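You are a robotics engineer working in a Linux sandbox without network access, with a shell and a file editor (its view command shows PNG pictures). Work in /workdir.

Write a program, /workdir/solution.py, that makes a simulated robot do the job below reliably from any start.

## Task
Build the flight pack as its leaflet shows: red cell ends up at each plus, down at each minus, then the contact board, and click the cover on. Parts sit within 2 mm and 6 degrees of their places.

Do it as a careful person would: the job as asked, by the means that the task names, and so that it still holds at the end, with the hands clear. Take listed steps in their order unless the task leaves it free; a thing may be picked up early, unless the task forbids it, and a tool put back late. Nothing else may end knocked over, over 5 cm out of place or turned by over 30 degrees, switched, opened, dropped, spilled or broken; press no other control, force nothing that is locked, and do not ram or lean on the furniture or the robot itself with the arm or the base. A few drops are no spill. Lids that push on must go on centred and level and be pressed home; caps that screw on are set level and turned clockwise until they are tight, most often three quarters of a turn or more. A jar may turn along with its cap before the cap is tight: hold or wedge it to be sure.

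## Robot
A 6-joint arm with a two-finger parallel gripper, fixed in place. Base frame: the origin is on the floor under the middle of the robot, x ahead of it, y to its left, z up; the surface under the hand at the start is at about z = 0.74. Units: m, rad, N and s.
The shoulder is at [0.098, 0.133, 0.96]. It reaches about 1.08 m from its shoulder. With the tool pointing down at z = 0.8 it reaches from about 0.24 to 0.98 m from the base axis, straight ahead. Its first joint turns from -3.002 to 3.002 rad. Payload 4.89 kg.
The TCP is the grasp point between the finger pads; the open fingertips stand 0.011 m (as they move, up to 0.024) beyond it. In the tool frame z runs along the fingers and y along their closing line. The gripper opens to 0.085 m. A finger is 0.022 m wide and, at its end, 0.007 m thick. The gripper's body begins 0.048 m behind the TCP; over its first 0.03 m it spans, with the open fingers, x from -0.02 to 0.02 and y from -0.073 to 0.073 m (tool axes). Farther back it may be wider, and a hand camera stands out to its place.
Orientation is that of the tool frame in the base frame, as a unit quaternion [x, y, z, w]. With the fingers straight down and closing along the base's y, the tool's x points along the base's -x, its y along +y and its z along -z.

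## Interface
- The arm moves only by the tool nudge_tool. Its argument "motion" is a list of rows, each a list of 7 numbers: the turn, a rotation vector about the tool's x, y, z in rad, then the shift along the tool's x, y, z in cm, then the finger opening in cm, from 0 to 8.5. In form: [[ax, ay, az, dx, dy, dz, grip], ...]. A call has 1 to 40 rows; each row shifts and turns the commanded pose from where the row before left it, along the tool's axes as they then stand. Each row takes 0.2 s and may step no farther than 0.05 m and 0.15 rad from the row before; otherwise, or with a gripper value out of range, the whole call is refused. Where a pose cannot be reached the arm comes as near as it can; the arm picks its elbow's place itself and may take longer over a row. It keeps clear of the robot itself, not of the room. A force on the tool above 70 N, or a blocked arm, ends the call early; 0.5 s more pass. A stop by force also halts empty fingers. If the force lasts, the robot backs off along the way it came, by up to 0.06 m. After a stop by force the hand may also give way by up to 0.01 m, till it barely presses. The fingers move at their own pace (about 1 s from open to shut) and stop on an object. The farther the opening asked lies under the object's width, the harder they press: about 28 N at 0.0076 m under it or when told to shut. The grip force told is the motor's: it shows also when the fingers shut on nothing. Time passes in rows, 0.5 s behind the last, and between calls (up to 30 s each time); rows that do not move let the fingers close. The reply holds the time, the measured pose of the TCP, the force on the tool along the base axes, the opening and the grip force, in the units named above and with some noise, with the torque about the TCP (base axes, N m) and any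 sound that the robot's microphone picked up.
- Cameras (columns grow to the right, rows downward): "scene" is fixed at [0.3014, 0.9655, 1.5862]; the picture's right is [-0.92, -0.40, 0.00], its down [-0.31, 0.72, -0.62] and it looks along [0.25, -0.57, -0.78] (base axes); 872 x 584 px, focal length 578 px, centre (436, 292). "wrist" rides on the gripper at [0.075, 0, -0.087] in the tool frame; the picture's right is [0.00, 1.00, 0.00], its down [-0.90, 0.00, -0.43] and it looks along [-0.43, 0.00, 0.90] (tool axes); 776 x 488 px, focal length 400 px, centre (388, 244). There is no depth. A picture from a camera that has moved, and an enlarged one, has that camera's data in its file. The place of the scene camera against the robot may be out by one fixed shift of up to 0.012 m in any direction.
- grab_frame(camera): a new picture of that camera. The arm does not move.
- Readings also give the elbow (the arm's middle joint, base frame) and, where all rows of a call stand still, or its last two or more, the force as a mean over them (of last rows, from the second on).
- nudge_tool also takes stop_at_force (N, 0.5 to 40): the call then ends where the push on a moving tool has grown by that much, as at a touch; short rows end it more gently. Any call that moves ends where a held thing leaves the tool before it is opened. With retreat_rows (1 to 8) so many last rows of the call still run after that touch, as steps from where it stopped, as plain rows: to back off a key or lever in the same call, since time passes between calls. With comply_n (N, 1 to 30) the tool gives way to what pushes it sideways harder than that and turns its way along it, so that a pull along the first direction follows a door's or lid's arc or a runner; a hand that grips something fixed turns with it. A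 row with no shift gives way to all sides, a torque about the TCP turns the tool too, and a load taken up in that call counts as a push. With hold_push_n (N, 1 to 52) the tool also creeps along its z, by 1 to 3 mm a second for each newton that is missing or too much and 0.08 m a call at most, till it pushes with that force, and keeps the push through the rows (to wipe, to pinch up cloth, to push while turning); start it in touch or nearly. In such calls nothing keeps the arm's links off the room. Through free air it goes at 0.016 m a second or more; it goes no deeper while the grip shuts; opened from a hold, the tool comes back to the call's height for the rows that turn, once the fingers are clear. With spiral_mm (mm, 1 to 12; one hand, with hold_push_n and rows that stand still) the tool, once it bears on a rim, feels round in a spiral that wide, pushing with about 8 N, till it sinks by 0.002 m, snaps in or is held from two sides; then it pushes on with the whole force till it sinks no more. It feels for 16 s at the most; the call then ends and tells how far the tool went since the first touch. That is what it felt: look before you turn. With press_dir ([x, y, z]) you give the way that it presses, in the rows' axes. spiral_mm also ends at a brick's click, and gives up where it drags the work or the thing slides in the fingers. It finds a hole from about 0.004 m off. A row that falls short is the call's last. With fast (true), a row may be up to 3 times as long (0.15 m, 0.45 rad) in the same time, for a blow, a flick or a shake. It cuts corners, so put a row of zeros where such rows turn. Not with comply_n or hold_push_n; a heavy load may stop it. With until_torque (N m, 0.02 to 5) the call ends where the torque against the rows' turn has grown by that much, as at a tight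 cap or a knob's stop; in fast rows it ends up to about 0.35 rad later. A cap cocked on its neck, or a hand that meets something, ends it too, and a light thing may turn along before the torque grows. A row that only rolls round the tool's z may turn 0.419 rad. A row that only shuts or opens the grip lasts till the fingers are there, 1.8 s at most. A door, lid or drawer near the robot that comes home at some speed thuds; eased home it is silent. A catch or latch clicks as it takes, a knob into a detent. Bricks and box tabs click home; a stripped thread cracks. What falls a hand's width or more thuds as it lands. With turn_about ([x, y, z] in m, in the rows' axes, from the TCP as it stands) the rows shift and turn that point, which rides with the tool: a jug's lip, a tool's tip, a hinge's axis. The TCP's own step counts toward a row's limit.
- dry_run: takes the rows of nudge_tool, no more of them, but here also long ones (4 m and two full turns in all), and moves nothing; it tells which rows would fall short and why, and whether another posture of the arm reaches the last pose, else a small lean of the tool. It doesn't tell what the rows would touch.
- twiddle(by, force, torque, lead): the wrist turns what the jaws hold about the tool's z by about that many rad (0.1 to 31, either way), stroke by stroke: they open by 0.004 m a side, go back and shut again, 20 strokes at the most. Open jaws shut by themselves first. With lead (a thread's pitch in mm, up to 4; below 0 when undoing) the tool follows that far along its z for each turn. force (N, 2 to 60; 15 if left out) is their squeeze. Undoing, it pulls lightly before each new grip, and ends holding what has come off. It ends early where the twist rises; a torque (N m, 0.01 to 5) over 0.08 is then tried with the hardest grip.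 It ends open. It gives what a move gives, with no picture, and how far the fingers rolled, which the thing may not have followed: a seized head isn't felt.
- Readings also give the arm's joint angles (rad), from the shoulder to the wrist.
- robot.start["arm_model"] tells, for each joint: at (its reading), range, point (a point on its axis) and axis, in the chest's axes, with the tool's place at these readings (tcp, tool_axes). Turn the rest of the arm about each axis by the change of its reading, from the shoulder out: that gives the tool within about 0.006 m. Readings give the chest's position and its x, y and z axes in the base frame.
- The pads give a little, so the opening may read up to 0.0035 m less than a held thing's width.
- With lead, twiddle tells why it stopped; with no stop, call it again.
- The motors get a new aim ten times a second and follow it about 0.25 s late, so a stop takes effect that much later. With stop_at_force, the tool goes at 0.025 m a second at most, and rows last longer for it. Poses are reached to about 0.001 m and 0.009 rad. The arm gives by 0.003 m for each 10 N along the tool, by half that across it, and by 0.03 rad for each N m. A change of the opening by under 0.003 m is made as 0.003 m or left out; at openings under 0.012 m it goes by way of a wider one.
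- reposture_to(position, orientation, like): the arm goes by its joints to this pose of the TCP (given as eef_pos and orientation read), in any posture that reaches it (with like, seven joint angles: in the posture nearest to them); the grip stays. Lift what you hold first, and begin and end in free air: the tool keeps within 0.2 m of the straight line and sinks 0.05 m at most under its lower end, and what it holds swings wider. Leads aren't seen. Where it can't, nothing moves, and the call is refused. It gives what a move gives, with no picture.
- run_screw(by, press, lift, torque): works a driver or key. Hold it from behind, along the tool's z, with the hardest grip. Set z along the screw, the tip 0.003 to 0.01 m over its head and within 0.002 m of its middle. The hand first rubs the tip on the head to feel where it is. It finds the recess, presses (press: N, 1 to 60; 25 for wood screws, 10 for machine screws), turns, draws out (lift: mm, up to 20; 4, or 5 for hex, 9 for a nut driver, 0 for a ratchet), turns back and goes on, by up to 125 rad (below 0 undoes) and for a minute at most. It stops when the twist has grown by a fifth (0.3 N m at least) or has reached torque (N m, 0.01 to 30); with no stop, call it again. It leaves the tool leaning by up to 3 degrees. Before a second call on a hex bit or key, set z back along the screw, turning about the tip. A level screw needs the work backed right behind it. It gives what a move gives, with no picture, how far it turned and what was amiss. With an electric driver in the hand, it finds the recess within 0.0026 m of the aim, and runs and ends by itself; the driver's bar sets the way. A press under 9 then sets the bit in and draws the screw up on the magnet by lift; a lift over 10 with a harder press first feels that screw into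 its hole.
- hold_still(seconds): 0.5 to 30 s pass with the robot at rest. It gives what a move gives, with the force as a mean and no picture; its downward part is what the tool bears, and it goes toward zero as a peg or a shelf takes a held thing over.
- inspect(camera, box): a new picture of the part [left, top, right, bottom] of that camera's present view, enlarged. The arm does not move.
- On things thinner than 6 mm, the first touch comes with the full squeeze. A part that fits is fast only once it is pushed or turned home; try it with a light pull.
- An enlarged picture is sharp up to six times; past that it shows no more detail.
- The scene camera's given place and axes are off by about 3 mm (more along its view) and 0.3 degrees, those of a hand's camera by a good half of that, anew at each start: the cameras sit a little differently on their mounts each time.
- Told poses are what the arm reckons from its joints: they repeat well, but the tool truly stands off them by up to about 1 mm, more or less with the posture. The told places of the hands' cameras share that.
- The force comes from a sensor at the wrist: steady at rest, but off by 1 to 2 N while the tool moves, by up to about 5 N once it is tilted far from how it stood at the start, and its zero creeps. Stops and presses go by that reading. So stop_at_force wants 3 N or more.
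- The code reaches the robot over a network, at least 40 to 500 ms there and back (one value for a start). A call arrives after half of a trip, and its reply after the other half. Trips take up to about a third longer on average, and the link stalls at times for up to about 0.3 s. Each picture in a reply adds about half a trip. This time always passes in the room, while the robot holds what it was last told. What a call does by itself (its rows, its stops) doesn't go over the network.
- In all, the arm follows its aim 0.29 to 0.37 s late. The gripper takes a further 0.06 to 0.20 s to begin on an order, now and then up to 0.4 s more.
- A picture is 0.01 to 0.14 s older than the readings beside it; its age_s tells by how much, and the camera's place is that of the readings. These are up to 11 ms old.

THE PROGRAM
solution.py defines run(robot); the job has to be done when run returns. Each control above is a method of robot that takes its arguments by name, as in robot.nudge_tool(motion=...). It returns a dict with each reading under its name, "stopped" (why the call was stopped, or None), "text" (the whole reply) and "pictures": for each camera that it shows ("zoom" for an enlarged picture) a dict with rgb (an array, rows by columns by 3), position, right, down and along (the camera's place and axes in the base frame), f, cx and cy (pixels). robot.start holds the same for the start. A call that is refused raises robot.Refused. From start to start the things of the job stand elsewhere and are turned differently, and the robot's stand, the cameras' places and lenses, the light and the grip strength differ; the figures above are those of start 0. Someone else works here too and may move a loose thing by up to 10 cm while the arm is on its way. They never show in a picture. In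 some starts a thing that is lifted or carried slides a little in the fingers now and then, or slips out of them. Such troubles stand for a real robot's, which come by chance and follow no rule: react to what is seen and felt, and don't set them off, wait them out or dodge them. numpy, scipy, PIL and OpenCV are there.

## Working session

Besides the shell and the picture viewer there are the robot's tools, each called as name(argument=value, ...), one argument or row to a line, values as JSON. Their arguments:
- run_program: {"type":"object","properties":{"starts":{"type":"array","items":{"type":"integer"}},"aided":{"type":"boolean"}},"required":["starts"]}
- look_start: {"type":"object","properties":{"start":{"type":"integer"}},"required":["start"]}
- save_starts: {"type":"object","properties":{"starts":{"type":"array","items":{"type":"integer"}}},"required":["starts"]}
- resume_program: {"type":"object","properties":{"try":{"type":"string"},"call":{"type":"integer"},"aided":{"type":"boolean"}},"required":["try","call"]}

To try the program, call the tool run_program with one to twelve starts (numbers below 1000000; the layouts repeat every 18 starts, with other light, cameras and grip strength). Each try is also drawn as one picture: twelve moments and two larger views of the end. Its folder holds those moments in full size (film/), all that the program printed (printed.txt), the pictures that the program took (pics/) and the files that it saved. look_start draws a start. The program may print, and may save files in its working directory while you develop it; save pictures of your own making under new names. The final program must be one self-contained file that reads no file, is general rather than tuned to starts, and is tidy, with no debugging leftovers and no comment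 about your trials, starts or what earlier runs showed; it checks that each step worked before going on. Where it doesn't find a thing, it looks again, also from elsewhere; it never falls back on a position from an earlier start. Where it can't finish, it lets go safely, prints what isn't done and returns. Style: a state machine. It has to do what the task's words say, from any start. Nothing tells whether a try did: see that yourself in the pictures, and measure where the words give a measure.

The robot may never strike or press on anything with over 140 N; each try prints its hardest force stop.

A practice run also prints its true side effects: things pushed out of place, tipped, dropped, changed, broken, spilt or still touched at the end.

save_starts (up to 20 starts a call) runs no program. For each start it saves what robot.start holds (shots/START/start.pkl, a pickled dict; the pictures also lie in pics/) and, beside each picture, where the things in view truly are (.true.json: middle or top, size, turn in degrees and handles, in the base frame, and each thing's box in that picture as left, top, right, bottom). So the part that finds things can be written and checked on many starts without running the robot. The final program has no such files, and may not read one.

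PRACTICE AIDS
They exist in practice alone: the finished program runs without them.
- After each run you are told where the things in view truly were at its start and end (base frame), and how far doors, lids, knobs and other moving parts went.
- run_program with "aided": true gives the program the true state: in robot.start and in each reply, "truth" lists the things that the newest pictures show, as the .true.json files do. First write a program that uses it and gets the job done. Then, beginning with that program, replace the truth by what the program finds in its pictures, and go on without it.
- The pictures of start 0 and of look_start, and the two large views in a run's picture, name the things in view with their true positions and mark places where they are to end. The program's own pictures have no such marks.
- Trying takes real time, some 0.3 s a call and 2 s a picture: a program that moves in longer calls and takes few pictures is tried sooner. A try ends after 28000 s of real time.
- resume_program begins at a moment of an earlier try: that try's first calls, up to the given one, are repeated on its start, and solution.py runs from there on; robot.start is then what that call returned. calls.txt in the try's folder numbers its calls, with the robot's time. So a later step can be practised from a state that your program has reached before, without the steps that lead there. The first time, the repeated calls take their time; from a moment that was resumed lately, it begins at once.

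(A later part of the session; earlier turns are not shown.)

```bash
cd /workdir && ls && cat build.py && cat src/p1_geometry.py
```

```text
base.py
build.py
g1.py
g2.py
g3.py
g4.py
geo.py
mont.py
pics
runs
shots
sol.py
solution.py
src
start0
t1.py
tmp
import glob,sys
s=''.join(open(f).read() for f in sorted(glob.glob('/workdir/src/p*.py'))).rstrip()+'\n'
open('/workdir/sol.py','w').write(s)
for a in sys.argv[1:]:
    if a!='lib': s+='\n\n'+open('/workdir/src/%s.py'%a).read()
if 'lib' not in sys.argv: open('/workdir/solution.py','w').write(s)
"""Builds the flight pack: twelve cells in the leaflet's order, the contact board, the cover.

The job is a state machine (class Job). Every part is found by fitting its outline to pictures,
measured again in the hand, put in under a force guard, and checked before the next step.
Lengths are in metres and angles in radians unless a factor MM or DEG says otherwise.
"""
from collections import namedtuple

import cv2
import numpy as np
from scipy import ndimage
from scipy.spatial.transform import Rotation

MM = 1e-3
DEG = np.pi / 180
X, Y, Z = np.eye(3)

# The bench and the patch of it that is searched, measured from the middle of the case.
BENCH_Z = 0.74
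PATCH = np.array([[-0.26, 0.36], [-0.52, 0.48]])

# Cell: origin in its middle, z towards the red end.
CELL_RADIUS = 10.5 * MM
CELL_HALF = 35 * MM

# Case: origin in the middle of its top face, x from the thick pin to the thin pin.
CASE_HEIGHT = 50 * MM
CASE_HALF = np.array([90, 29]) * MM
STEP_HALF = np.array([86.7, 25.7]) * MM
LEDGE_Z = -10 * MM
SOCKETS = np.array([[(column - 2.5) * 24.5, (row - 0.5) * 24.5, 0]
                    for column in range(6) for row in range(2)]) * MM
SOCKET_DEPTH = 46 * MM
SEATED_TOP = 2 * CELL_HALF - SOCKET_DEPTH
PIN_X = 81.25 * MM
PIN_TOP = 33 * MM
MARK_Z = -22.7 * MM

# Board: origin in the middle of its top face, x from the wide hole to the narrow hole.
BOARD_HALF = np.array([86.4, 24.9]) * MM
BOARD_THICKNESS = 2.8 * MM
BLOCK = (np.array([0, 0, 6.1]) * MM, np.array([25, 13, 6.1]) * MM)
PLUG = (np.array([-58, 0, 4]) * MM, np.array([6, 10, 4]) * MM)

# Cover: origin in the middle of its top face, x along the label's text.
COVER_HALF = np.array([90, 29]) * MM
COVER_HEIGHT = 54 * MM
LABEL_HALF = np.array([65, 22]) * MM


# ---------------------------------------------------------------------------- geometry

def unit(v):
    v = np.asarray(v, float)
    return v / np.maximum(np.linalg.norm(v, axis=-1, keepdims=True), 1e-12)


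def turn(rotation_vector):
    return cv2.Rodrigues(np.asarray(rotation_vector, float))[0]


def turn_vector(matrix):
    return Rotation.from_matrix(matrix).as_rotvec()


def turn_onto(a, b):
    """The smallest rotation that takes the direction a to the direction b."""
    normal = np.cross(a, b)
    angle = np.arctan2(np.linalg.norm(normal), a @ b)
    if np.linalg.norm(normal) < 1e-9:
        normal = np.cross(a, X if abs(a[0]) < 0.9 else Y)
    return turn(unit(normal) * angle)


def heading(angle):
    return np.array([np.cos(angle), np.sin(angle), 0.0])


class Pose:
    """A position p with axes R (as columns)."""

    def __init__(self, p=(0, 0, 0), R=np.eye(3)):
        self.p = np.array(p, float)
        self.R = np.array(R, float)

    def __matmul__(self, other):
        return Pose(self.world(other.p), self.R @ other.R)

    def inverse(self):
        return Pose(-self.p @ self.R, self.R.T)

    def world(self, points):
        return np.asarray(points) @ self.R.T + self.p

    def local(self, points):
        return (np.asarray(points) - self.p) @ self.R

    def shifted(self, offset):
        return Pose(self.p + offset, self.R)

    def nudged(self, change):
        """Shifted along and turned about its own axes by the six numbers of change."""
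        return self @ Pose(change[:3], turn(change[3:6]))

    def offset_from(self, other):
        """The distance and the angle between two poses."""
        return np.linalg.norm(self.p - other.p), np.linalg.norm(turn_vector(other.R.T @ self.R))


HALF_TURN = Pose(R=turn(np.pi * Z))
CORNERS = np.array([[i, j, k] for i in (-1, 1) for j in (-1, 1) for k in (-1, 1)])


def box_corners(pose, middle, half):
    return pose.world(middle + CORNERS * half)


def box_distance(points, middle, half):
    """Signed distance of points from a box that stands square to their axes."""
    beyond = np.abs(points - middle) - half
    return np.linalg.norm(np.maximum(beyond, 0), axis=-1) + np.minimum(beyond.max(axis=-1), 0)


def cylinder_distance(points, pose, radius, half_length):
    local = pose.local(points)
    flat = np.stack([np.hypot(local[..., 0], local[..., 1]), local[..., 2]], axis=-1)
    return box_distance(flat, 0, np.array([radius, half_length]))


def behind_box(points, eye, middle, half):
    """Which points a box hides from the eye."""
    ray = eye - points
    ray[np.abs(ray) < 1e-9] = 1e-9
    low, high = (middle - half - points) / ray, (middle + half - points) / ray
    enter, leave = np.minimum(low, high).max(axis=1), np.maximum(low, high).min(axis=1)
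    return (leave > np.maximum(enter, 0)) & (enter < 1)
```

```bash
cd /workdir && cat src/p2_vision.py && cat src/p3_find.py
```

```text
# ---------------------------------------------------------------------------- pictures

WRIST_MOUNT = Pose([0.075, 0, -0.0874], turn(-25.5 * DEG * Y) @ turn(90 * DEG * Z))

# Weights of red, green and blue that make one kind of surface stand out.
TINTS = {
    "cell": (1, -2, 1),
    "red": (1, 0, -1),
    "green": (-1, 2, -1),
    "white": (1 / 3, 1 / 3, 1 / 3),
}


class Camera:
    """What is known of a camera's errors: those of its told pose, and those of its mount."""

    def __init__(self):
        self.told_shift = np.zeros(3)
        self.told_turn = np.eye(3)
        self.mount = Pose()


class View:
    """One picture with its geometry. hand holds the balls that may hide things in it."""

    def __init__(self, picture, camera, hand=None):
        self.rgb = cv2.GaussianBlur(np.asarray(picture["rgb"], np.float32), (0, 0), 0.7)
        self.size = np.array(self.rgb.shape[1::-1])
        self.focal = picture["f"]
        self.centre = np.array([picture["cx"], picture["cy"]]) - 0.5
        u, _, v = np.linalg.svd(np.array([picture[axis] for axis in ("right", "down", "along")]).T)
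        self.told = Pose(picture["position"], u @ v)
        self.camera = camera
        self.layers = {}
        self.open = np.ones(self.rgb.shape[:2], np.float32)
        if hand is not None:
            self.paint_balls(self.open, *hand, 0)

    @property
    def pose(self):
        camera = self.camera
        return Pose(self.told.p - camera.told_shift, camera.told_turn.T @ self.told.R) @ camera.mount

    def project(self, points):
        """The pixels of points, and how many pixels a metre covers there."""
        local = self.pose.local(points)
        scale = self.focal / np.maximum(local[..., 2], 1e-3)
        return local[..., :2] * scale[..., None] + self.centre, scale

    def paint_balls(self, image, middles, radii, value):
        pixels, scale = self.project(middles)
        for pixel, radius in zip(pixels, radii * scale):
            if radius < self.focal and np.abs(pixel).max() < 2e4:
                cv2.circle(image, tuple(int(c) for c in pixel), int(1.15 * radius + 3), value, -1)

    def paint_hull(self, image, points, value):
        if self.pose.local(points)[:, 2].min() > 0.02:
            hull = cv2.convexHull(np.round(self.project(points)[0]).astype(np.int32))
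            cv2.fillConvexPoly(image, hull, value)

    def tint(self, name):
        """How strongly each pixel shows a tint, in grey levels."""
        if name not in self.layers:
            if name == "dark":
                self.layers[name] = -60 * np.log(self.tint("white") + 8)
            else:
                self.layers[name] = self.rgb @ np.array(TINTS[name], np.float32)
        return self.layers[name]

    def share(self, name):
        """A tint as a share of the pixel's brightness, so that the exposure drops out."""
        return self.tint(name) / (3 * self.tint("white") + 40)

    @staticmethod
    def read(image, pixels):
        """The image at these pixels; zero outside of it."""
        flat = np.clip(pixels, -9, 2e4).astype(np.float32).reshape(-1, 2)
        padded = np.pad(flat, ((0, -len(flat) % 1024), (0, 0))).reshape(-1, 1024, 2)
        values = cv2.remap(image, padded, None, cv2.INTER_LINEAR)
        return values.ravel()[:len(flat)].reshape(pixels.shape[:-1])

    def sample(self, image, points):
        """The image where these points show, and whether each is in open view."""
        pixels = self.project(points)[0]
        return self.read(image, pixels), self.read(self.open, pixels) > 0.999


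def ramp(values, low, high):
    return np.clip((values - low) / (high - low), 0, 1).astype(np.float32)


def plane_grid(x_range, y_range, z, pitch):
    x, y = np.meshgrid(np.arange(*x_range, pitch), np.arange(*y_range, pitch), indexing="ij")
    return np.stack([x, y, np.full_like(x, z)], axis=-1)


def mosaic(views, images, points):
    """The mean of the views' images at these points, and how many views show each."""
    total, count = 0.0, 0.0
    for view, image in zip(views, images):
        values, seen = view.sample(image, points)
        total, count = total + values * seen, count + seen
    return (total / np.maximum(count, 1)).astype(np.float32), count


def best_match(image, grid, pattern, half_length):
    """The level pose at which a flat pattern(x, y) correlates best with an image on a grid."""
    pitch = grid[0, 1, 1] - grid[0, 0, 1]
    radius = int(half_length / pitch) + 1
    u, v = np.mgrid[-radius:radius + 1, -radius:radius + 1] * pitch
    best = (-np.inf, None)
    for yaw in np.arange(-180, 0, 5) * DEG:
        values, inside = pattern(u * np.cos(yaw) + v * np.sin(yaw), v * np.cos(yaw) - u * np.sin(yaw))
        window = (inside / inside.sum()).astype(np.float32)
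        kernel = ((values - values[inside].mean()) / values[inside].std() * window).astype(np.float32)
        mean, square, product = (cv2.filter2D(a, -1, k, borderType=cv2.BORDER_REPLICATE)
                                 for a, k in ((image, window), (image ** 2, window), (image, kernel)))
        score = product / np.sqrt(np.maximum(square - mean ** 2, 0) + 0.01)
        index = np.unravel_index(score.argmax(), score.shape)
        if score[index] > best[0]:
            best = (score[index], Pose(grid[index], turn(yaw * Z)))
    return best


# ---------------------------------------------------------------------------- outlines

# Points on an edge, its direction there, and the direction in which a tint falls across it.
Edge = namedtuple("Edge", "points along falling tint")


def line_edge(start, end, falling, tint, spacing=4 * MM):
    start, end = np.array(start, float), np.array(end, float)
    points = np.linspace(start, end, max(3, int(np.linalg.norm(end - start) / spacing)))
    return Edge(points, np.tile(unit(end - start), (len(points), 1)), np.tile(falling, (len(points), 1)), tint)


def arc_edge(middle, radius, sign, tint, around=0.0, spread=np.pi, count=16):
    """Part of a circle about z; the tint falls outward if sign is 1 and inward if it is -1."""
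    angles = around + spread * np.linspace(-1, 1, 2 * count + 1)[1::2]
    outward = np.stack([np.cos(angles), np.sin(angles), 0 * angles], axis=1)
    return Edge(middle + radius * outward, np.cross(Z, outward), sign * outward, tint)


def side_edge(half, z, outward, sign, tint, middle=0.0, spacing=4 * MM):
    """One side of a level rectangle, without its round corners."""
    along = np.cross(Z, outward)
    centre = middle + outward * (np.abs(outward[:2]) @ half) + z * Z
    reach = along * (np.abs(along[:2]) @ half - 4 * MM)
    return line_edge(centre - reach, centre + reach, sign * outward, tint, spacing)


def keep(edge, wanted):
    return Edge(edge.points[wanted], edge.along[wanted], edge.falling[wanted], edge.tint)


SIDES = (X, Y, -X, -Y)


def cell_outline(eye):
    distance, azimuth = np.hypot(eye[0], eye[1]), np.arctan2(eye[1], eye[0])
    near = np.arccos(min(1.0, CELL_RADIUS / max(distance, 1e-6)))
    rim = CELL_RADIUS - 0.2 * MM
    edges = []
    if near > 0.3:
        for side in (heading(azimuth - near), heading(azimuth + near)):
            edges.append(line_edge(CELL_RADIUS * side - 33 * MM * Z, CELL_RADIUS * side + 28 * MM * Z,
                                   side, "cell"))
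    for end, disc in ((1, 4.2 * MM), (-1, 9.0 * MM)):
        middle = end * (CELL_HALF - 0.3 * MM) * Z
        facing = end * unit(eye - middle)[2]
        if facing > 0:
            arc = arc_edge(middle, rim, 1, "cell", azimuth + np.pi, np.pi - near - 0.1, 12)
            if facing > 0.35:
                edges.append(arc_edge(end * CELL_HALF * Z, disc, -1, "cell", count=12))
        elif near > 0.3:
            arc = arc_edge(middle, rim, 1, "cell", azimuth, near - 0.1, 10)
        else:
            continue
        edges.append(arc._replace(falling=arc.falling + end * Z))
    return edges


def standing_cell_outline(foot):
    """The outline of a cell without the part below foot (along its z, or against it if negative)."""
    direction, hidden = np.sign(foot), abs(foot)
    return lambda eye: [keep(edge, direction * edge.points[:, 2] > hidden - CELL_HALF)
                        for edge in cell_outline(eye)]


def case_outline(empty_sockets):
    def outline(eye):
        edges = [arc_edge(SOCKETS[i] - 0.7 * MM * Z, 10.9 * MM, 1, "dark") for i in empty_sockets]
        for outward in SIDES:
            rims = [(np.abs(outward[:2]) @ half - eye @ outward, half, z)
                    for half, z in ((STEP_HALF, 0.0), (CASE_HALF, LEDGE_Z))]
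            if rims[1][0] > 0:
                _, half, z = max(rims, key=lambda rim: rim[0] / (eye[2] - rim[2]))
                edges.append(side_edge(half, z, outward, 1, "red"))
        return edges
    return outline


def board_outline(eye):
    edges = []
    for outward in SIDES:
        facing = eye @ outward > np.abs(outward[:2]) @ BOARD_HALF
        edges.append(side_edge(BOARD_HALF, -BOARD_THICKNESS * facing, outward, 1, "green"))
        for pad_x in (-49.2 * MM, 49.2 * MM):
            edges.append(side_edge(np.array([21, 21]) * MM, 0.2 * MM, outward, -1, "green", pad_x * X))
    for middle, half in (BLOCK, PLUG):
        edges = [keep(edge, ~behind_box(edge.points, eye, middle, half + 1.2 * MM)) for edge in edges]
    return edges


def cover_outline(eye):
    edges = []
    for outward in SIDES:
        spacing = 4 * MM if outward[1] else 2 * MM
        edges.append(side_edge(LABEL_HALF, 0, outward, -1, "white", spacing=spacing))
        if eye @ outward < np.abs(outward[:2]) @ COVER_HALF:
            edges.append(side_edge(COVER_HALF - 0.2 * MM, -0.4 * MM, outward, 1, "white", spacing=2 * spacing))
    return edges


# ---------------------------------------------------------------------------- fitting

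# Model points, the pixels found for them, the edge's normal there, and pixels per metre.
Matches = namedtuple("Matches", "points pixels normals scale found")
Fit = namedtuple("Fit", "pose support")


def match_edges(view, edges, pose, reach):
    """Looks for each edge point across its edge, as far as reach to either side."""
    points, along, falling = (np.concatenate([edge[i] for edge in edges]) for i in range(3))
    tints = np.concatenate([[edge.tint] * len(edge.points) for edge in edges])
    pixels, scale = view.project(pose.world(points))
    along, falling = (view.project(pose.world(points + 1e-4 * step))[0] - pixels for step in (along, falling))
    along = unit(along)
    normals = np.stack([along[:, 1], -along[:, 0]], axis=1)
    normals *= np.sign((normals * falling).sum(axis=1, keepdims=True))
    steps = np.linspace(-1, 1, 21)
    spans = np.maximum(reach * scale, 3.0)[:, None] * normals
    rays = pixels[:, None] + steps[:, None] * spans[:, None]
    seen = view.read(view.open, rays).min(axis=1) > 0.999
    profile = np.zeros(rays.shape[:2])
    for tint in set(tints):
        own = tints == tint
        profile[own] = np.mean([view.read(view.tint(tint), rays[own] + shift * along[own, None])
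                                for shift in (-1.5, 0, 1.5)], axis=0)
    fall = -ndimage.gaussian_filter1d(profile, 1.0, axis=1, order=1, mode="nearest")
    peak = np.clip((fall * (1 - 0.5 * steps ** 2)).argmax(axis=1), 1, len(steps) - 2)
    rows = np.arange(len(peak))
    before, at, after = (fall[rows, peak + i] for i in (-1, 0, 1))
    fraction = np.clip(0.5 * (after - before) / np.maximum(2 * at - before - after, 1e-6), -1, 1)
    contrast = profile[rows, np.maximum(peak - 4, 0)] - profile[rows, np.minimum(peak + 4, len(steps) - 1)]
    found = (contrast > 14) & (at >= np.maximum(before, after))
    pixels = pixels + (steps[peak] + fraction * (steps[1] - steps[0]))[:, None] * spans
    return Matches(*(part[seen] for part in (points, pixels, normals, scale, found)))


def misfit(view, matches, pose):
    """How far each matched point lies from the edge that was found, in metres."""
    apart = view.project(pose.world(matches.points))[0] - matches.pixels
    return (apart * matches.normals).sum(axis=1) / matches.scale


def fit_outline(views, outline, guess, slack, reaches, camera=None):
    """Fits a pose to pictures, searching ever closer to the outline (reaches, in mm).

    slack tells how far the pose may be from the guess, in mm along and degrees about its axes.
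    With a camera, six more numbers do so for that camera's mount, which is then fitted too.
    The support is the share of the outline in view that lies on an edge of the pictures.
    """
    slack = np.maximum(slack, 1e-3) * np.resize([MM, MM, MM, DEG, DEG, DEG], len(slack))
    mount = camera.mount if camera else None

    def pose_at(change):
        if camera:
            camera.mount = mount.nudged(change[6:] * slack[6:])
        return guess.nudged(change[:6] * slack[:6])

    def errors(change):
        pose = pose_at(change)
        return np.concatenate([misfit(view, m, pose) for view, m in zip(views, matches)])

    change = np.zeros(len(slack))
    for reach in np.array(reaches) * MM:
        pose = pose_at(change)
        matches = [match_edges(view, outline(pose.local(view.pose.p)), pose, reach) for view in views]
        found = np.concatenate([m.found for m in matches])
        if found.sum() < 8:
            return Fit(pose, 0.0)
        noise = np.hypot(0.12 * MM, 0.35 / np.concatenate([m.scale for m in matches]))
        error = errors(change)
        slopes = np.stack([(errors(change + step) - error) / 1e-3 for step in 1e-3 * np.eye(len(slack))], axis=1)
        start = change
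        for width in np.geomspace(reach / 2, reach / 8, 8):
            left = error + slopes @ (change - start)
            spread = np.maximum(width, noise)
            weight = found / (1 + (left / (1.5 * spread)) ** 2) ** 2 / (2 * spread) ** 2
            normal = slopes.T @ (weight[:, None] * slopes) + np.eye(len(slack))
            change = change - np.linalg.solve(normal, slopes.T @ (weight * left) + change)
    on_edge = found & (np.abs(errors(change)) < 3 * noise)
    return Fit(pose_at(change), on_edge.mean())


# ---------------------------------------------------------------------------- finding things

def find_case(view):
    """A rough pose of the case from the pattern of its sockets, or None."""
    def pattern(x, y):
        holes = np.min([np.hypot(x - socket[0], y - socket[1]) for socket in SOCKETS], axis=0)
        return ramp(holes, 8 * MM, 13 * MM), (np.abs(x) < 80 * MM) & (np.abs(y) < 25 * MM)

    grid = plane_grid((0.2, 1.0), (-0.8, 0.9), BENCH_Z + CASE_HEIGHT, 2 * MM)
    brightness, seen = view.sample(view.tint("dark") / -60, grid)
    blue = view.sample(-view.share("red"), grid - 38 * MM * Z)[0] > 0.27
    near_fixture = cv2.blur(blue.astype(np.float32), (75, 75)) > 0.02
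    if not (seen & near_fixture).any():
        return None
    brightness[~(seen & near_fixture)] = np.median(brightness[seen & near_fixture])
    score, pose = best_match(brightness, grid, pattern, 0.09)
    return pose if score > 0.4 else None


def read_marks(view, case):
    """For each column of sockets, whether the mark on the case's wall is a red plus."""
    side = np.sign(case.local(view.pose.p)[1])
    spots = np.array([[x, 0, z] for x, z in ((0, 0), (3, 0), (-3, 0), (0, 3), (0, -3))]) * MM
    marks = SOCKETS[::2, :1] * X + side * CASE_HALF[1] * Y + MARK_Z * Z
    redness = view.sample(view.share("red"), case.world(marks[:, None] + spots))[0]
    return np.median(redness, axis=1) > 0.12
```

```bash
cd /workdir && cat t1.py && cat base.py && cat solution.py && cat mont.py && ls shots/0 shots/0/pics && cat shots/0/pics/*scene.true.json
```

```text
from sol import *
import pickle,time
for s in range(18):
    a=pickle.load(open('shots/%d/start.pkl'%s,'rb')); v=View(a['pictures']['scene'],Camera())
    t=time.time(); c=find_case(v)
    if c is None: print(s,None); continue
    f=fit_outline([v],case_outline(range(12)),c,[5,5,0,0,0,3],[5,3,2])
    print(s,c.p.round(3),round(np.degrees(np.arctan2(c.R[1,0],c.R[0,0]))),f.pose.p.round(4),round(f.support,2),read_marks(v,f.pose).astype(int),round(time.time()-t,2))
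log=pickle.load(open('runs/005_start9/log.pkl','rb'))
for idx in [range(19),[0,1,3,6],[0,1,3,4,6],[0,1,3,6,8],[5,1,3,6]]:
    cam=Camera(); vs=[View(log[i][1]['pictures']['zoom'],cam) for i in idx]
    tools=[Pose(log[i][0]['eef_pos'],Rotation.from_quat(log[i][0]['orientation']).as_matrix())@WRIST_MOUNT for i in idx]
    cam.told_shift=np.mean([v.told.p-t.p for v,t in zip(vs,tools)],0); cam.told_turn=turn(np.mean([turn_vector(v.told.R@t.R.T) for v,t in zip(vs,tools)],0))
    t=time.time()
    f=fit_outline(vs,case_outline(range(12)),Pose([0.649,0.408,0.79],turn(-Z*np.pi/2)),[5,5,1,0,0,3,1.5,1.5,1.5,.3,.3,.3],[5,3,1.5,1,1],cam)
    print((f.pose.p*1000).round(2),np.degrees(turn_vector(f.pose.R)).round(2),round(f.support,2),(cam.mount.p*1000).round(2),(turn_vector(cam.mount.R)*1000).round(1),(cam.told_shift*1000).round(2),(turn_vector(cam.told_turn)*1000).round(1),round(time.time()-t,2))
    if len(vs)>10:
      for i,v in enumerate(vs):
        g=fit_outline([v],case_outline(range(12)),f.pose,[1,1,0,0,0,1],[2,1,1]); h=fit_outline([v],case_outline([]),f.pose,[1,1,0,0,0,1],[2,1,1])
        print('  ',i,((g.pose.p-f.pose.p)*1000).round(2)[:2],round(g.support,2),((h.pose.p-f.pose.p)*1000).round(2)[:2],round(h.support,2))
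import numpy as np, cv2, pickle
from scipy.spatial.transform import Rotation as Rot

DOWN = np.array([[-1.,0,0],[0,1,0],[0,0,-1]])
def rz(a): return Rot.from_euler('z',a).as_matrix()
def ry(a): return Rot.from_euler('y',a).as_matrix()
def rx(a): return Rot.from_euler('x',a).as_matrix()
def split(R,near):
    z=R[:,2]; ax=np.cross([0,0,-1],z); s=np.linalg.norm(ax)
    lean=ax/s*np.arctan2(s,-z[2]) if s>1e-9 else np.zeros(3)
    Y=Rot.from_rotvec(-lean).as_matrix()@R@DOWN.T
    yaw=np.arctan2(Y[1,0],Y[0,0])
    return lean,(yaw-near+np.pi)%(2*np.pi)-np.pi+near
def join(lean,yaw): return Rot.from_rotvec(lean).as_matrix()@rz(yaw)@DOWN
class Arm:
    def __init__(s, robot):
        s.r=robot; s.take(robot.start); s.grip=8.5; s.sync()
    def sync(s): s.cp=s.p.copy(); s.cR=s.R.copy()
    def take(s, rep):
        s.rep=rep
        if 'eef_pos' in rep:
            s.p=np.array(rep['eef_pos']); s.R=Rot.from_quat(rep['orientation']).as_matrix()
        return rep
    def rows(s, p0,R0,p1,R1,grip,step=0.045,turn=0.14):
        l0,y0=split(R0,0.45);l1,y1=split(R1,0.45)
        n=max(1,int(np.ceil(max(np.linalg.norm(p1-p0)/step,(abs(y1-y0)+np.linalg.norm(l1-l0))/turn))))
        out=[];R=R0
        for i in range(1,n+1):
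            d=R.T@(p1-p0)/n*100
            Rn=join(l0+(l1-l0)*i/n,y0+(y1-y0)*i/n)
            out.append([*map(float,Rot.from_matrix(R.T@Rn).as_rotvec()),*map(float,d),grip])
            R=Rn
        return out
    def go(s,p,R=None,grip=None,step=0.045,fine=False,**kw):
        if R is None: R=s.cR
        if grip is not None: s.grip=grip
        p=np.array(p,float)
        if fine:
            q=p+[0,0,0.008]
            rows=s.rows(s.cp,s.cR,q,R,s.grip,step)+s.rows(q,R,p,R,s.grip,0.0041)
        else: rows=s.rows(s.cp,s.cR,p,R,s.grip,step)
        for i in range(0,len(rows),40):
            rep=s.take(s.r.nudge_tool(motion=rows[i:i+40],**kw))
        s.cp=p;s.cR=R
        print('go',np.round(p,4),'err mm',np.round((s.p-p)*1000,1),'rot',np.round(Rot.from_matrix(s.R@R.T).as_rotvec(),4),rep['stopped'],'F',rep['wrist_force'],'gap',rep['finger_gap'],rep['time_s'])
        if rep['stopped']: s.sync()
        s.cp=s.p+np.clip(s.cp-s.p,-0.0006,0.0006)
        s.cR=Rot.from_rotvec(np.clip(Rot.from_matrix(s.cR@s.R.T).as_rotvec(),-0.005,0.005)).as_matrix()@s.R
        return rep
def box_for(a,pts):
    c=a.p+a.R@np.array([0.075,0,-0.087]); M=a.R@np.array([[0,1,0],[-0.9026,0,-0.4303],[-0.4303,0,0.9026]]).T
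    q=(np.array(pts)-c)@M; uv=q[:,:2]/q[:,2:]*400+[388,244]
    lo=np.clip(uv.min(0),0,[776,488]);hi=np.clip(uv.max(0),0,[776,488])
    return [int(lo[0]),int(lo[1]),int(hi[0]),int(hi[1])]
def corners(c,h): return [np.array(c)+np.array(h)*[i,j,k] for i in(-1,1) for j in(-1,1) for k in(-1,1)]
import numpy as np, cv2, pickle
from scipy.spatial.transform import Rotation as Rot

DOWN = np.array([[-1.,0,0],[0,1,0],[0,0,-1]])
def rz(a): return Rot.from_euler('z',a).as_matrix()
def ry(a): return Rot.from_euler('y',a).as_matrix()
def rx(a): return Rot.from_euler('x',a).as_matrix()
def split(R,near):
    z=R[:,2]; ax=np.cross([0,0,-1],z); s=np.linalg.norm(ax)
    lean=ax/s*np.arctan2(s,-z[2]) if s>1e-9 else np.zeros(3)
    Y=Rot.from_rotvec(-lean).as_matrix()@R@DOWN.T
    yaw=np.arctan2(Y[1,0],Y[0,0])
    return lean,(yaw-near+np.pi)%(2*np.pi)-np.pi+near
def join(lean,yaw): return Rot.from_rotvec(lean).as_matrix()@rz(yaw)@DOWN
class Arm:
    def __init__(s, robot):
        s.r=robot; s.take(robot.start); s.grip=8.5; s.sync()
    def sync(s): s.cp=s.p.copy(); s.cR=s.R.copy()
    def take(s, rep):
        s.rep=rep
        if 'eef_pos' in rep:
            s.p=np.array(rep['eef_pos']); s.R=Rot.from_quat(rep['orientation']).as_matrix()
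        return rep
    def rows(s, p0,R0,p1,R1,grip,step=0.045,turn=0.14):
        l0,y0=split(R0,0.45);l1,y1=split(R1,0.45)
        n=max(1,int(np.ceil(max(np.linalg.norm(p1-p0)/step,(abs(y1-y0)+np.linalg.norm(l1-l0))/turn))))
        out=[];R=R0
        for i in range(1,n+1):
            d=R.T@(p1-p0)/n*100
            Rn=join(l0+(l1-l0)*i/n,y0+(y1-y0)*i/n)
            out.append([*map(float,Rot.from_matrix(R.T@Rn).as_rotvec()),*map(float,d),grip])
            R=Rn
        return out
    def go(s,p,R=None,grip=None,step=0.045,fine=False,**kw):
        if R is None: R=s.cR
        if grip is not None: s.grip=grip
        p=np.array(p,float)
        if fine:
            q=p+[0,0,0.008]
            rows=s.rows(s.cp,s.cR,q,R,s.grip,step)+s.rows(q,R,p,R,s.grip,0.0041)
        else: rows=s.rows(s.cp,s.cR,p,R,s.grip,step)
        for i in range(0,len(rows),40):
            rep=s.take(s.r.nudge_tool(motion=rows[i:i+40],**kw))
        s.cp=p;s.cR=R
        print('go',np.round(p,4),'err mm',np.round((s.p-p)*1000,1),'rot',np.round(Rot.from_matrix(s.R@R.T).as_rotvec(),4),rep['stopped'],'F',rep['wrist_force'],'gap',rep['finger_gap'],rep['time_s'])
        if rep['stopped']: s.sync()
        s.cp=s.p+np.clip(s.cp-s.p,-0.0006,0.0006)
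        s.cR=Rot.from_rotvec(np.clip(Rot.from_matrix(s.cR@s.R.T).as_rotvec(),-0.005,0.005)).as_matrix()@s.R
        return rep
def box_for(a,pts):
    c=a.p+a.R@np.array([0.075,0,-0.087]); M=a.R@np.array([[0,1,0],[-0.9026,0,-0.4303],[-0.4303,0,0.9026]]).T
    q=(np.array(pts)-c)@M; uv=q[:,:2]/q[:,2:]*400+[388,244]
    lo=np.clip(uv.min(0),0,[776,488]);hi=np.clip(uv.max(0),0,[776,488])
    return [int(lo[0]),int(lo[1]),int(hi[0]),int(hi[1])]
def corners(c,h): return [np.array(c)+np.array(h)*[i,j,k] for i in(-1,1) for j in(-1,1) for k in(-1,1)]
def sbox(pic,pts):
    M=np.array([pic['right'],pic['down'],pic['along']]).T
    q=(np.array(pts)-pic['position'])@M; uv=q[:,:2]/q[:,2:]*pic['f']+[pic['cx'],pic['cy']]
    lo=np.clip(uv.min(0),0,[872,584]);hi=np.clip(uv.max(0),0,[872,584])
    return [int(lo[0]),int(lo[1]),int(hi[0]),int(hi[1])]
def run(robot):
    a=Arm(robot); sc=robot.start['pictures']['scene']; log=[]
    def snap(tag,rep): log.append((tag,a.rep,rep))
    C=np.array([0.6472,0.4099,0.7895])
    cam=sc['position']; az=np.arctan2(0.4-cam[1],0.65-cam[0])
    # side views of the hand: lean it square to the scene camera
    P=np.array([0.62,0.42,0.92]); v=P+[0,0,0.08]-cam; v/=np.linalg.norm(v)
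    z=np.array([0,0,-1.])+v*v[2]; z/=np.linalg.norm(z); print(v,z)
    a.go(P,DOWN)
    cells=[([0.532,0.415,0.810],0,0),([0.485,0.575,0.810],1,0),([0.622,0.247,0.816],0,1)]
    for top,row,col in cells:
        top=np.array(top); R=rz(1.57)@DOWN
        a.go([*top[:2],0.88],R,grip=3.6)
        snap('pre',robot.inspect(camera='wrist',box=box_for(a,corners(top-[0,0,0.035],[0.025,0.025,0.04]))))
        a.go(top+[0,0,0.002],R,stop_at_force=None) if 0 else a.go(top+[0,0,0.002],R)
        a.go(a.cp,R,grip=1.0); print(a.rep['gripper_force'])
        a.go([*top[:2],0.91],R)
        H=C+[(row-.5)*0.0245,(2.5-col)*0.0245,0]
        a.go(H+[0,0,0.115],R)
        snap('held',robot.inspect(camera='wrist',box=[288,120,488,470]))
        snap('heldscene',robot.inspect(camera='scene',box=sbox(sc,corners(H+[0,0,0.07],[0.03,0.03,0.07]))))
        a.go(H+[0,0,0.08],R)
        a.go(a.cp+(H+[0,0,0.076]-a.p),R)
        for k in range(4):
            r=a.go(a.cp-[0,0,0.007],R,stop_at_force=6)
            if r['stopped']: break
        snap('in',robot.inspect(camera='scene',box=sbox(sc,corners(H+[0,0,0.03],[0.03,0.03,0.05]))))
        r=a.go(a.cp,R,grip=3.0); print(r['text'])
        a.go(a.cp+[0,0,0.06],R)
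        snap('after',robot.inspect(camera='scene',box=sbox(sc,corners(H+[0,0,0.03],[0.03,0.03,0.05]))))
        r=log[-1][2]
        print([ (t['centre'],t['tilt']) for t in r['truth'] if 'lithium' in t['name'] and abs(t['centre'][0]-0.647)<0.03 and abs(t['centre'][1]-0.41)<0.1])
    pickle.dump(log,open('log.pkl','wb'))
import sys
from PIL import Image, ImageDraw
def mont(files,out,cols=2,scale=1.0,rot=0):
    ims=[Image.open(f).convert('RGB').rotate(rot) for f in files]
    ims=[i.resize((int(i.width*scale),int(i.height*scale)),Image.LANCZOS) for i in ims]
    w=max(i.width for i in ims);h=max(i.height for i in ims)
    M=Image.new('RGB',(w*cols,h*((len(ims)+cols-1)//cols)))
    for k,i in enumerate(ims):
        ImageDraw.Draw(i).text((3,3),'/'.join(files[k].split('/')[-3:]),fill=(255,255,0))
        M.paste(i,((k%cols)*w,(k//cols)*h))
    M.save(out)
if __name__=='__main__':
    mont(sys.argv[5:],sys.argv[1],int(sys.argv[2]),float(sys.argv[3]),int(sys.argv[4]))
shots/0:
pics
start.pkl

shots/0/pics:
000_scene.json
000_scene.png
000_scene.true.json
000_wrist.json
000_wrist.png
000_wrist.true.json
{"time_s": 0.0, "things": [{"name": "purple lithium cell", "centre": [0.532, 0.769, 0.775], "size": [0.021, 0.021, 0.07], "yaw": 100.0, "tilt": 0, "foot_top_z": [0.74, 0.81], "box": [326, 494, 348, 526]}, {"name": "purple lithium cell", "centre": [0.445, 0.129, 0.775], "size": [0.021, 0.021, 0.07], "yaw": 6.0, "tilt": 0, "foot_top_z": [0.74, 0.81], "box": [531, 210, 546, 243]}, {"name": "purple lithium cell", "centre": [0.463, 0.599, 0.781], "size": [0.021, 0.021, 0.07], "yaw": -7.0, "tilt": 180, "foot_top_z": [0.746, 0.816], "box": [426, 405, 440, 435]}, {"name": "purple lithium cell", "centre": [0.457, 0.545, 0.781], "size": [0.021, 0.021, 0.07], "yaw": -7.0, "tilt": 180, "foot_top_z":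 [0.746, 0.816], "box": [444, 378, 458, 407]}, {"name": "purple lithium cell", "centre": [0.541, 0.664, 0.781], "size": [0.021, 0.021, 0.07], "yaw": 172.0, "tilt": 0, "foot_top_z": [0.746, 0.816], "box": [357, 423, 376, 456]}, {"name": "purple lithium cell", "centre": [0.686, 0.619, 0.775], "size": [0.021, 0.021, 0.07], "yaw": 20.0, "tilt": 0, "foot_top_z": [0.74, 0.81], "box": [289, 366, 310, 399]}, {"name": "purple lithium cell", "centre": [0.51, 0.251, 0.781], "size": [0.021, 0.021, 0.07], "yaw": 0.0, "tilt": 180, "foot_top_z": [0.746, 0.816], "box": [479, 240, 493, 268]}, {"name": "purple lithium cell", "centre": [0.564, 0.251, 0.781], "size": [0.021, 0.021, 0.07], "yaw": 0.0, "tilt": 180, "foot_top_z": [0.746, 0.816], "box": [453, 231, 465, 259]}, {"name": "purple lithium cell", "centre": [0.479, 0.466, 0.775], "size": [0.021, 0.021, 0.07], "yaw": -96.0, "tilt": 0, "foot_top_z": [0.74, 0.81], "box": [450, 336, 464, 369]}, {"name": "purple lithium cell", "centre": [0.638, 0.254, 0.775], "size": [0.021, 0.021, 0.07], "yaw": -154.0, "tilt": 0, "foot_top_z": [0.74, 0.81], "box": [417, 224, 429, 256]}, {"name": "purple lithium cell", "centre": [0.51, 0.143, 0.781], "size": [0.021, 0.021, 0.07], "yaw": 0.0, "tilt": 180, "foot_top_z": [0.746, 0.816], "box": [499, 203, 512, 230]}, {"name": "purple lithium cell", "centre": [0.564, 0.143, 0.781], "size": [0.021, 0.021, 0.07], "yaw": 0.0, "tilt": 180, "foot_top_z": [0.746, 0.816], "box": [474, 196, 486, 222]}, {"name": "green contact board", "centre": [0.704, 0.486, 0.764], "size": [0.173, 0.05, 0.015], "yaw": 116.0, "tilt": 0, "foot_top_z": [0.756, 0.771], "box": [315, 285, 351, 366]}, {"name": "pack cover", "centre": [0.706, 0.271, 0.767], "size": [0.18, 0.058, 0.054], "yaw": -87.0, "tilt": 0, "foot_top_z": [0.74, 0.794], "box":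 [353, 196, 419, 284]}, {"name": "yellow signal lead", "centre": [0.652, -0.05, 0.743], "corners": [[0.737, -0.028, 0.746], [0.58, -0.039, 0.742], [0.583, -0.071, 0.742], [0.737, -0.072, 0.746]], "top_z": 0.746, "box": [436, 144, 507, 173]}, {"name": "green signal lead", "centre": [0.652, 0.04, 0.743], "corners": [[0.737, 0.062, 0.746], [0.58, 0.056, 0.742], [0.579, 0.029, 0.742], [0.737, 0.018, 0.746]], "top_z": 0.746, "box": [419, 166, 492, 198]}]}
```

```bash
cd /workdir && python3 mont.py tmp/a.png 3 0.62 0 shots/{0,1,5,7,9,16}/pics/000_scene.png && ls runs/* | head -60
```

```text
runs/002_start16:
pics

runs/003_start2:
calls.txt
film
film.png
pics
printed.txt
solution.py

runs/004_start2:
calls.txt
film
film.png
log.pkl
pics
printed.txt
solution.py

runs/005_start9:
calls.txt
film
film.png
log.pkl
pics
printed.txt
solution.py

runs/006_start9:
calls.txt
film
film.png
pics
printed.txt
solution.py

runs/007_start9:
calls.txt
film
film.png
log.pkl
pics
printed.txt
solution.py

runs/008_start9:
calls.txt
film
film.png
log.pkl
pics
printed.txt
solution.py
```

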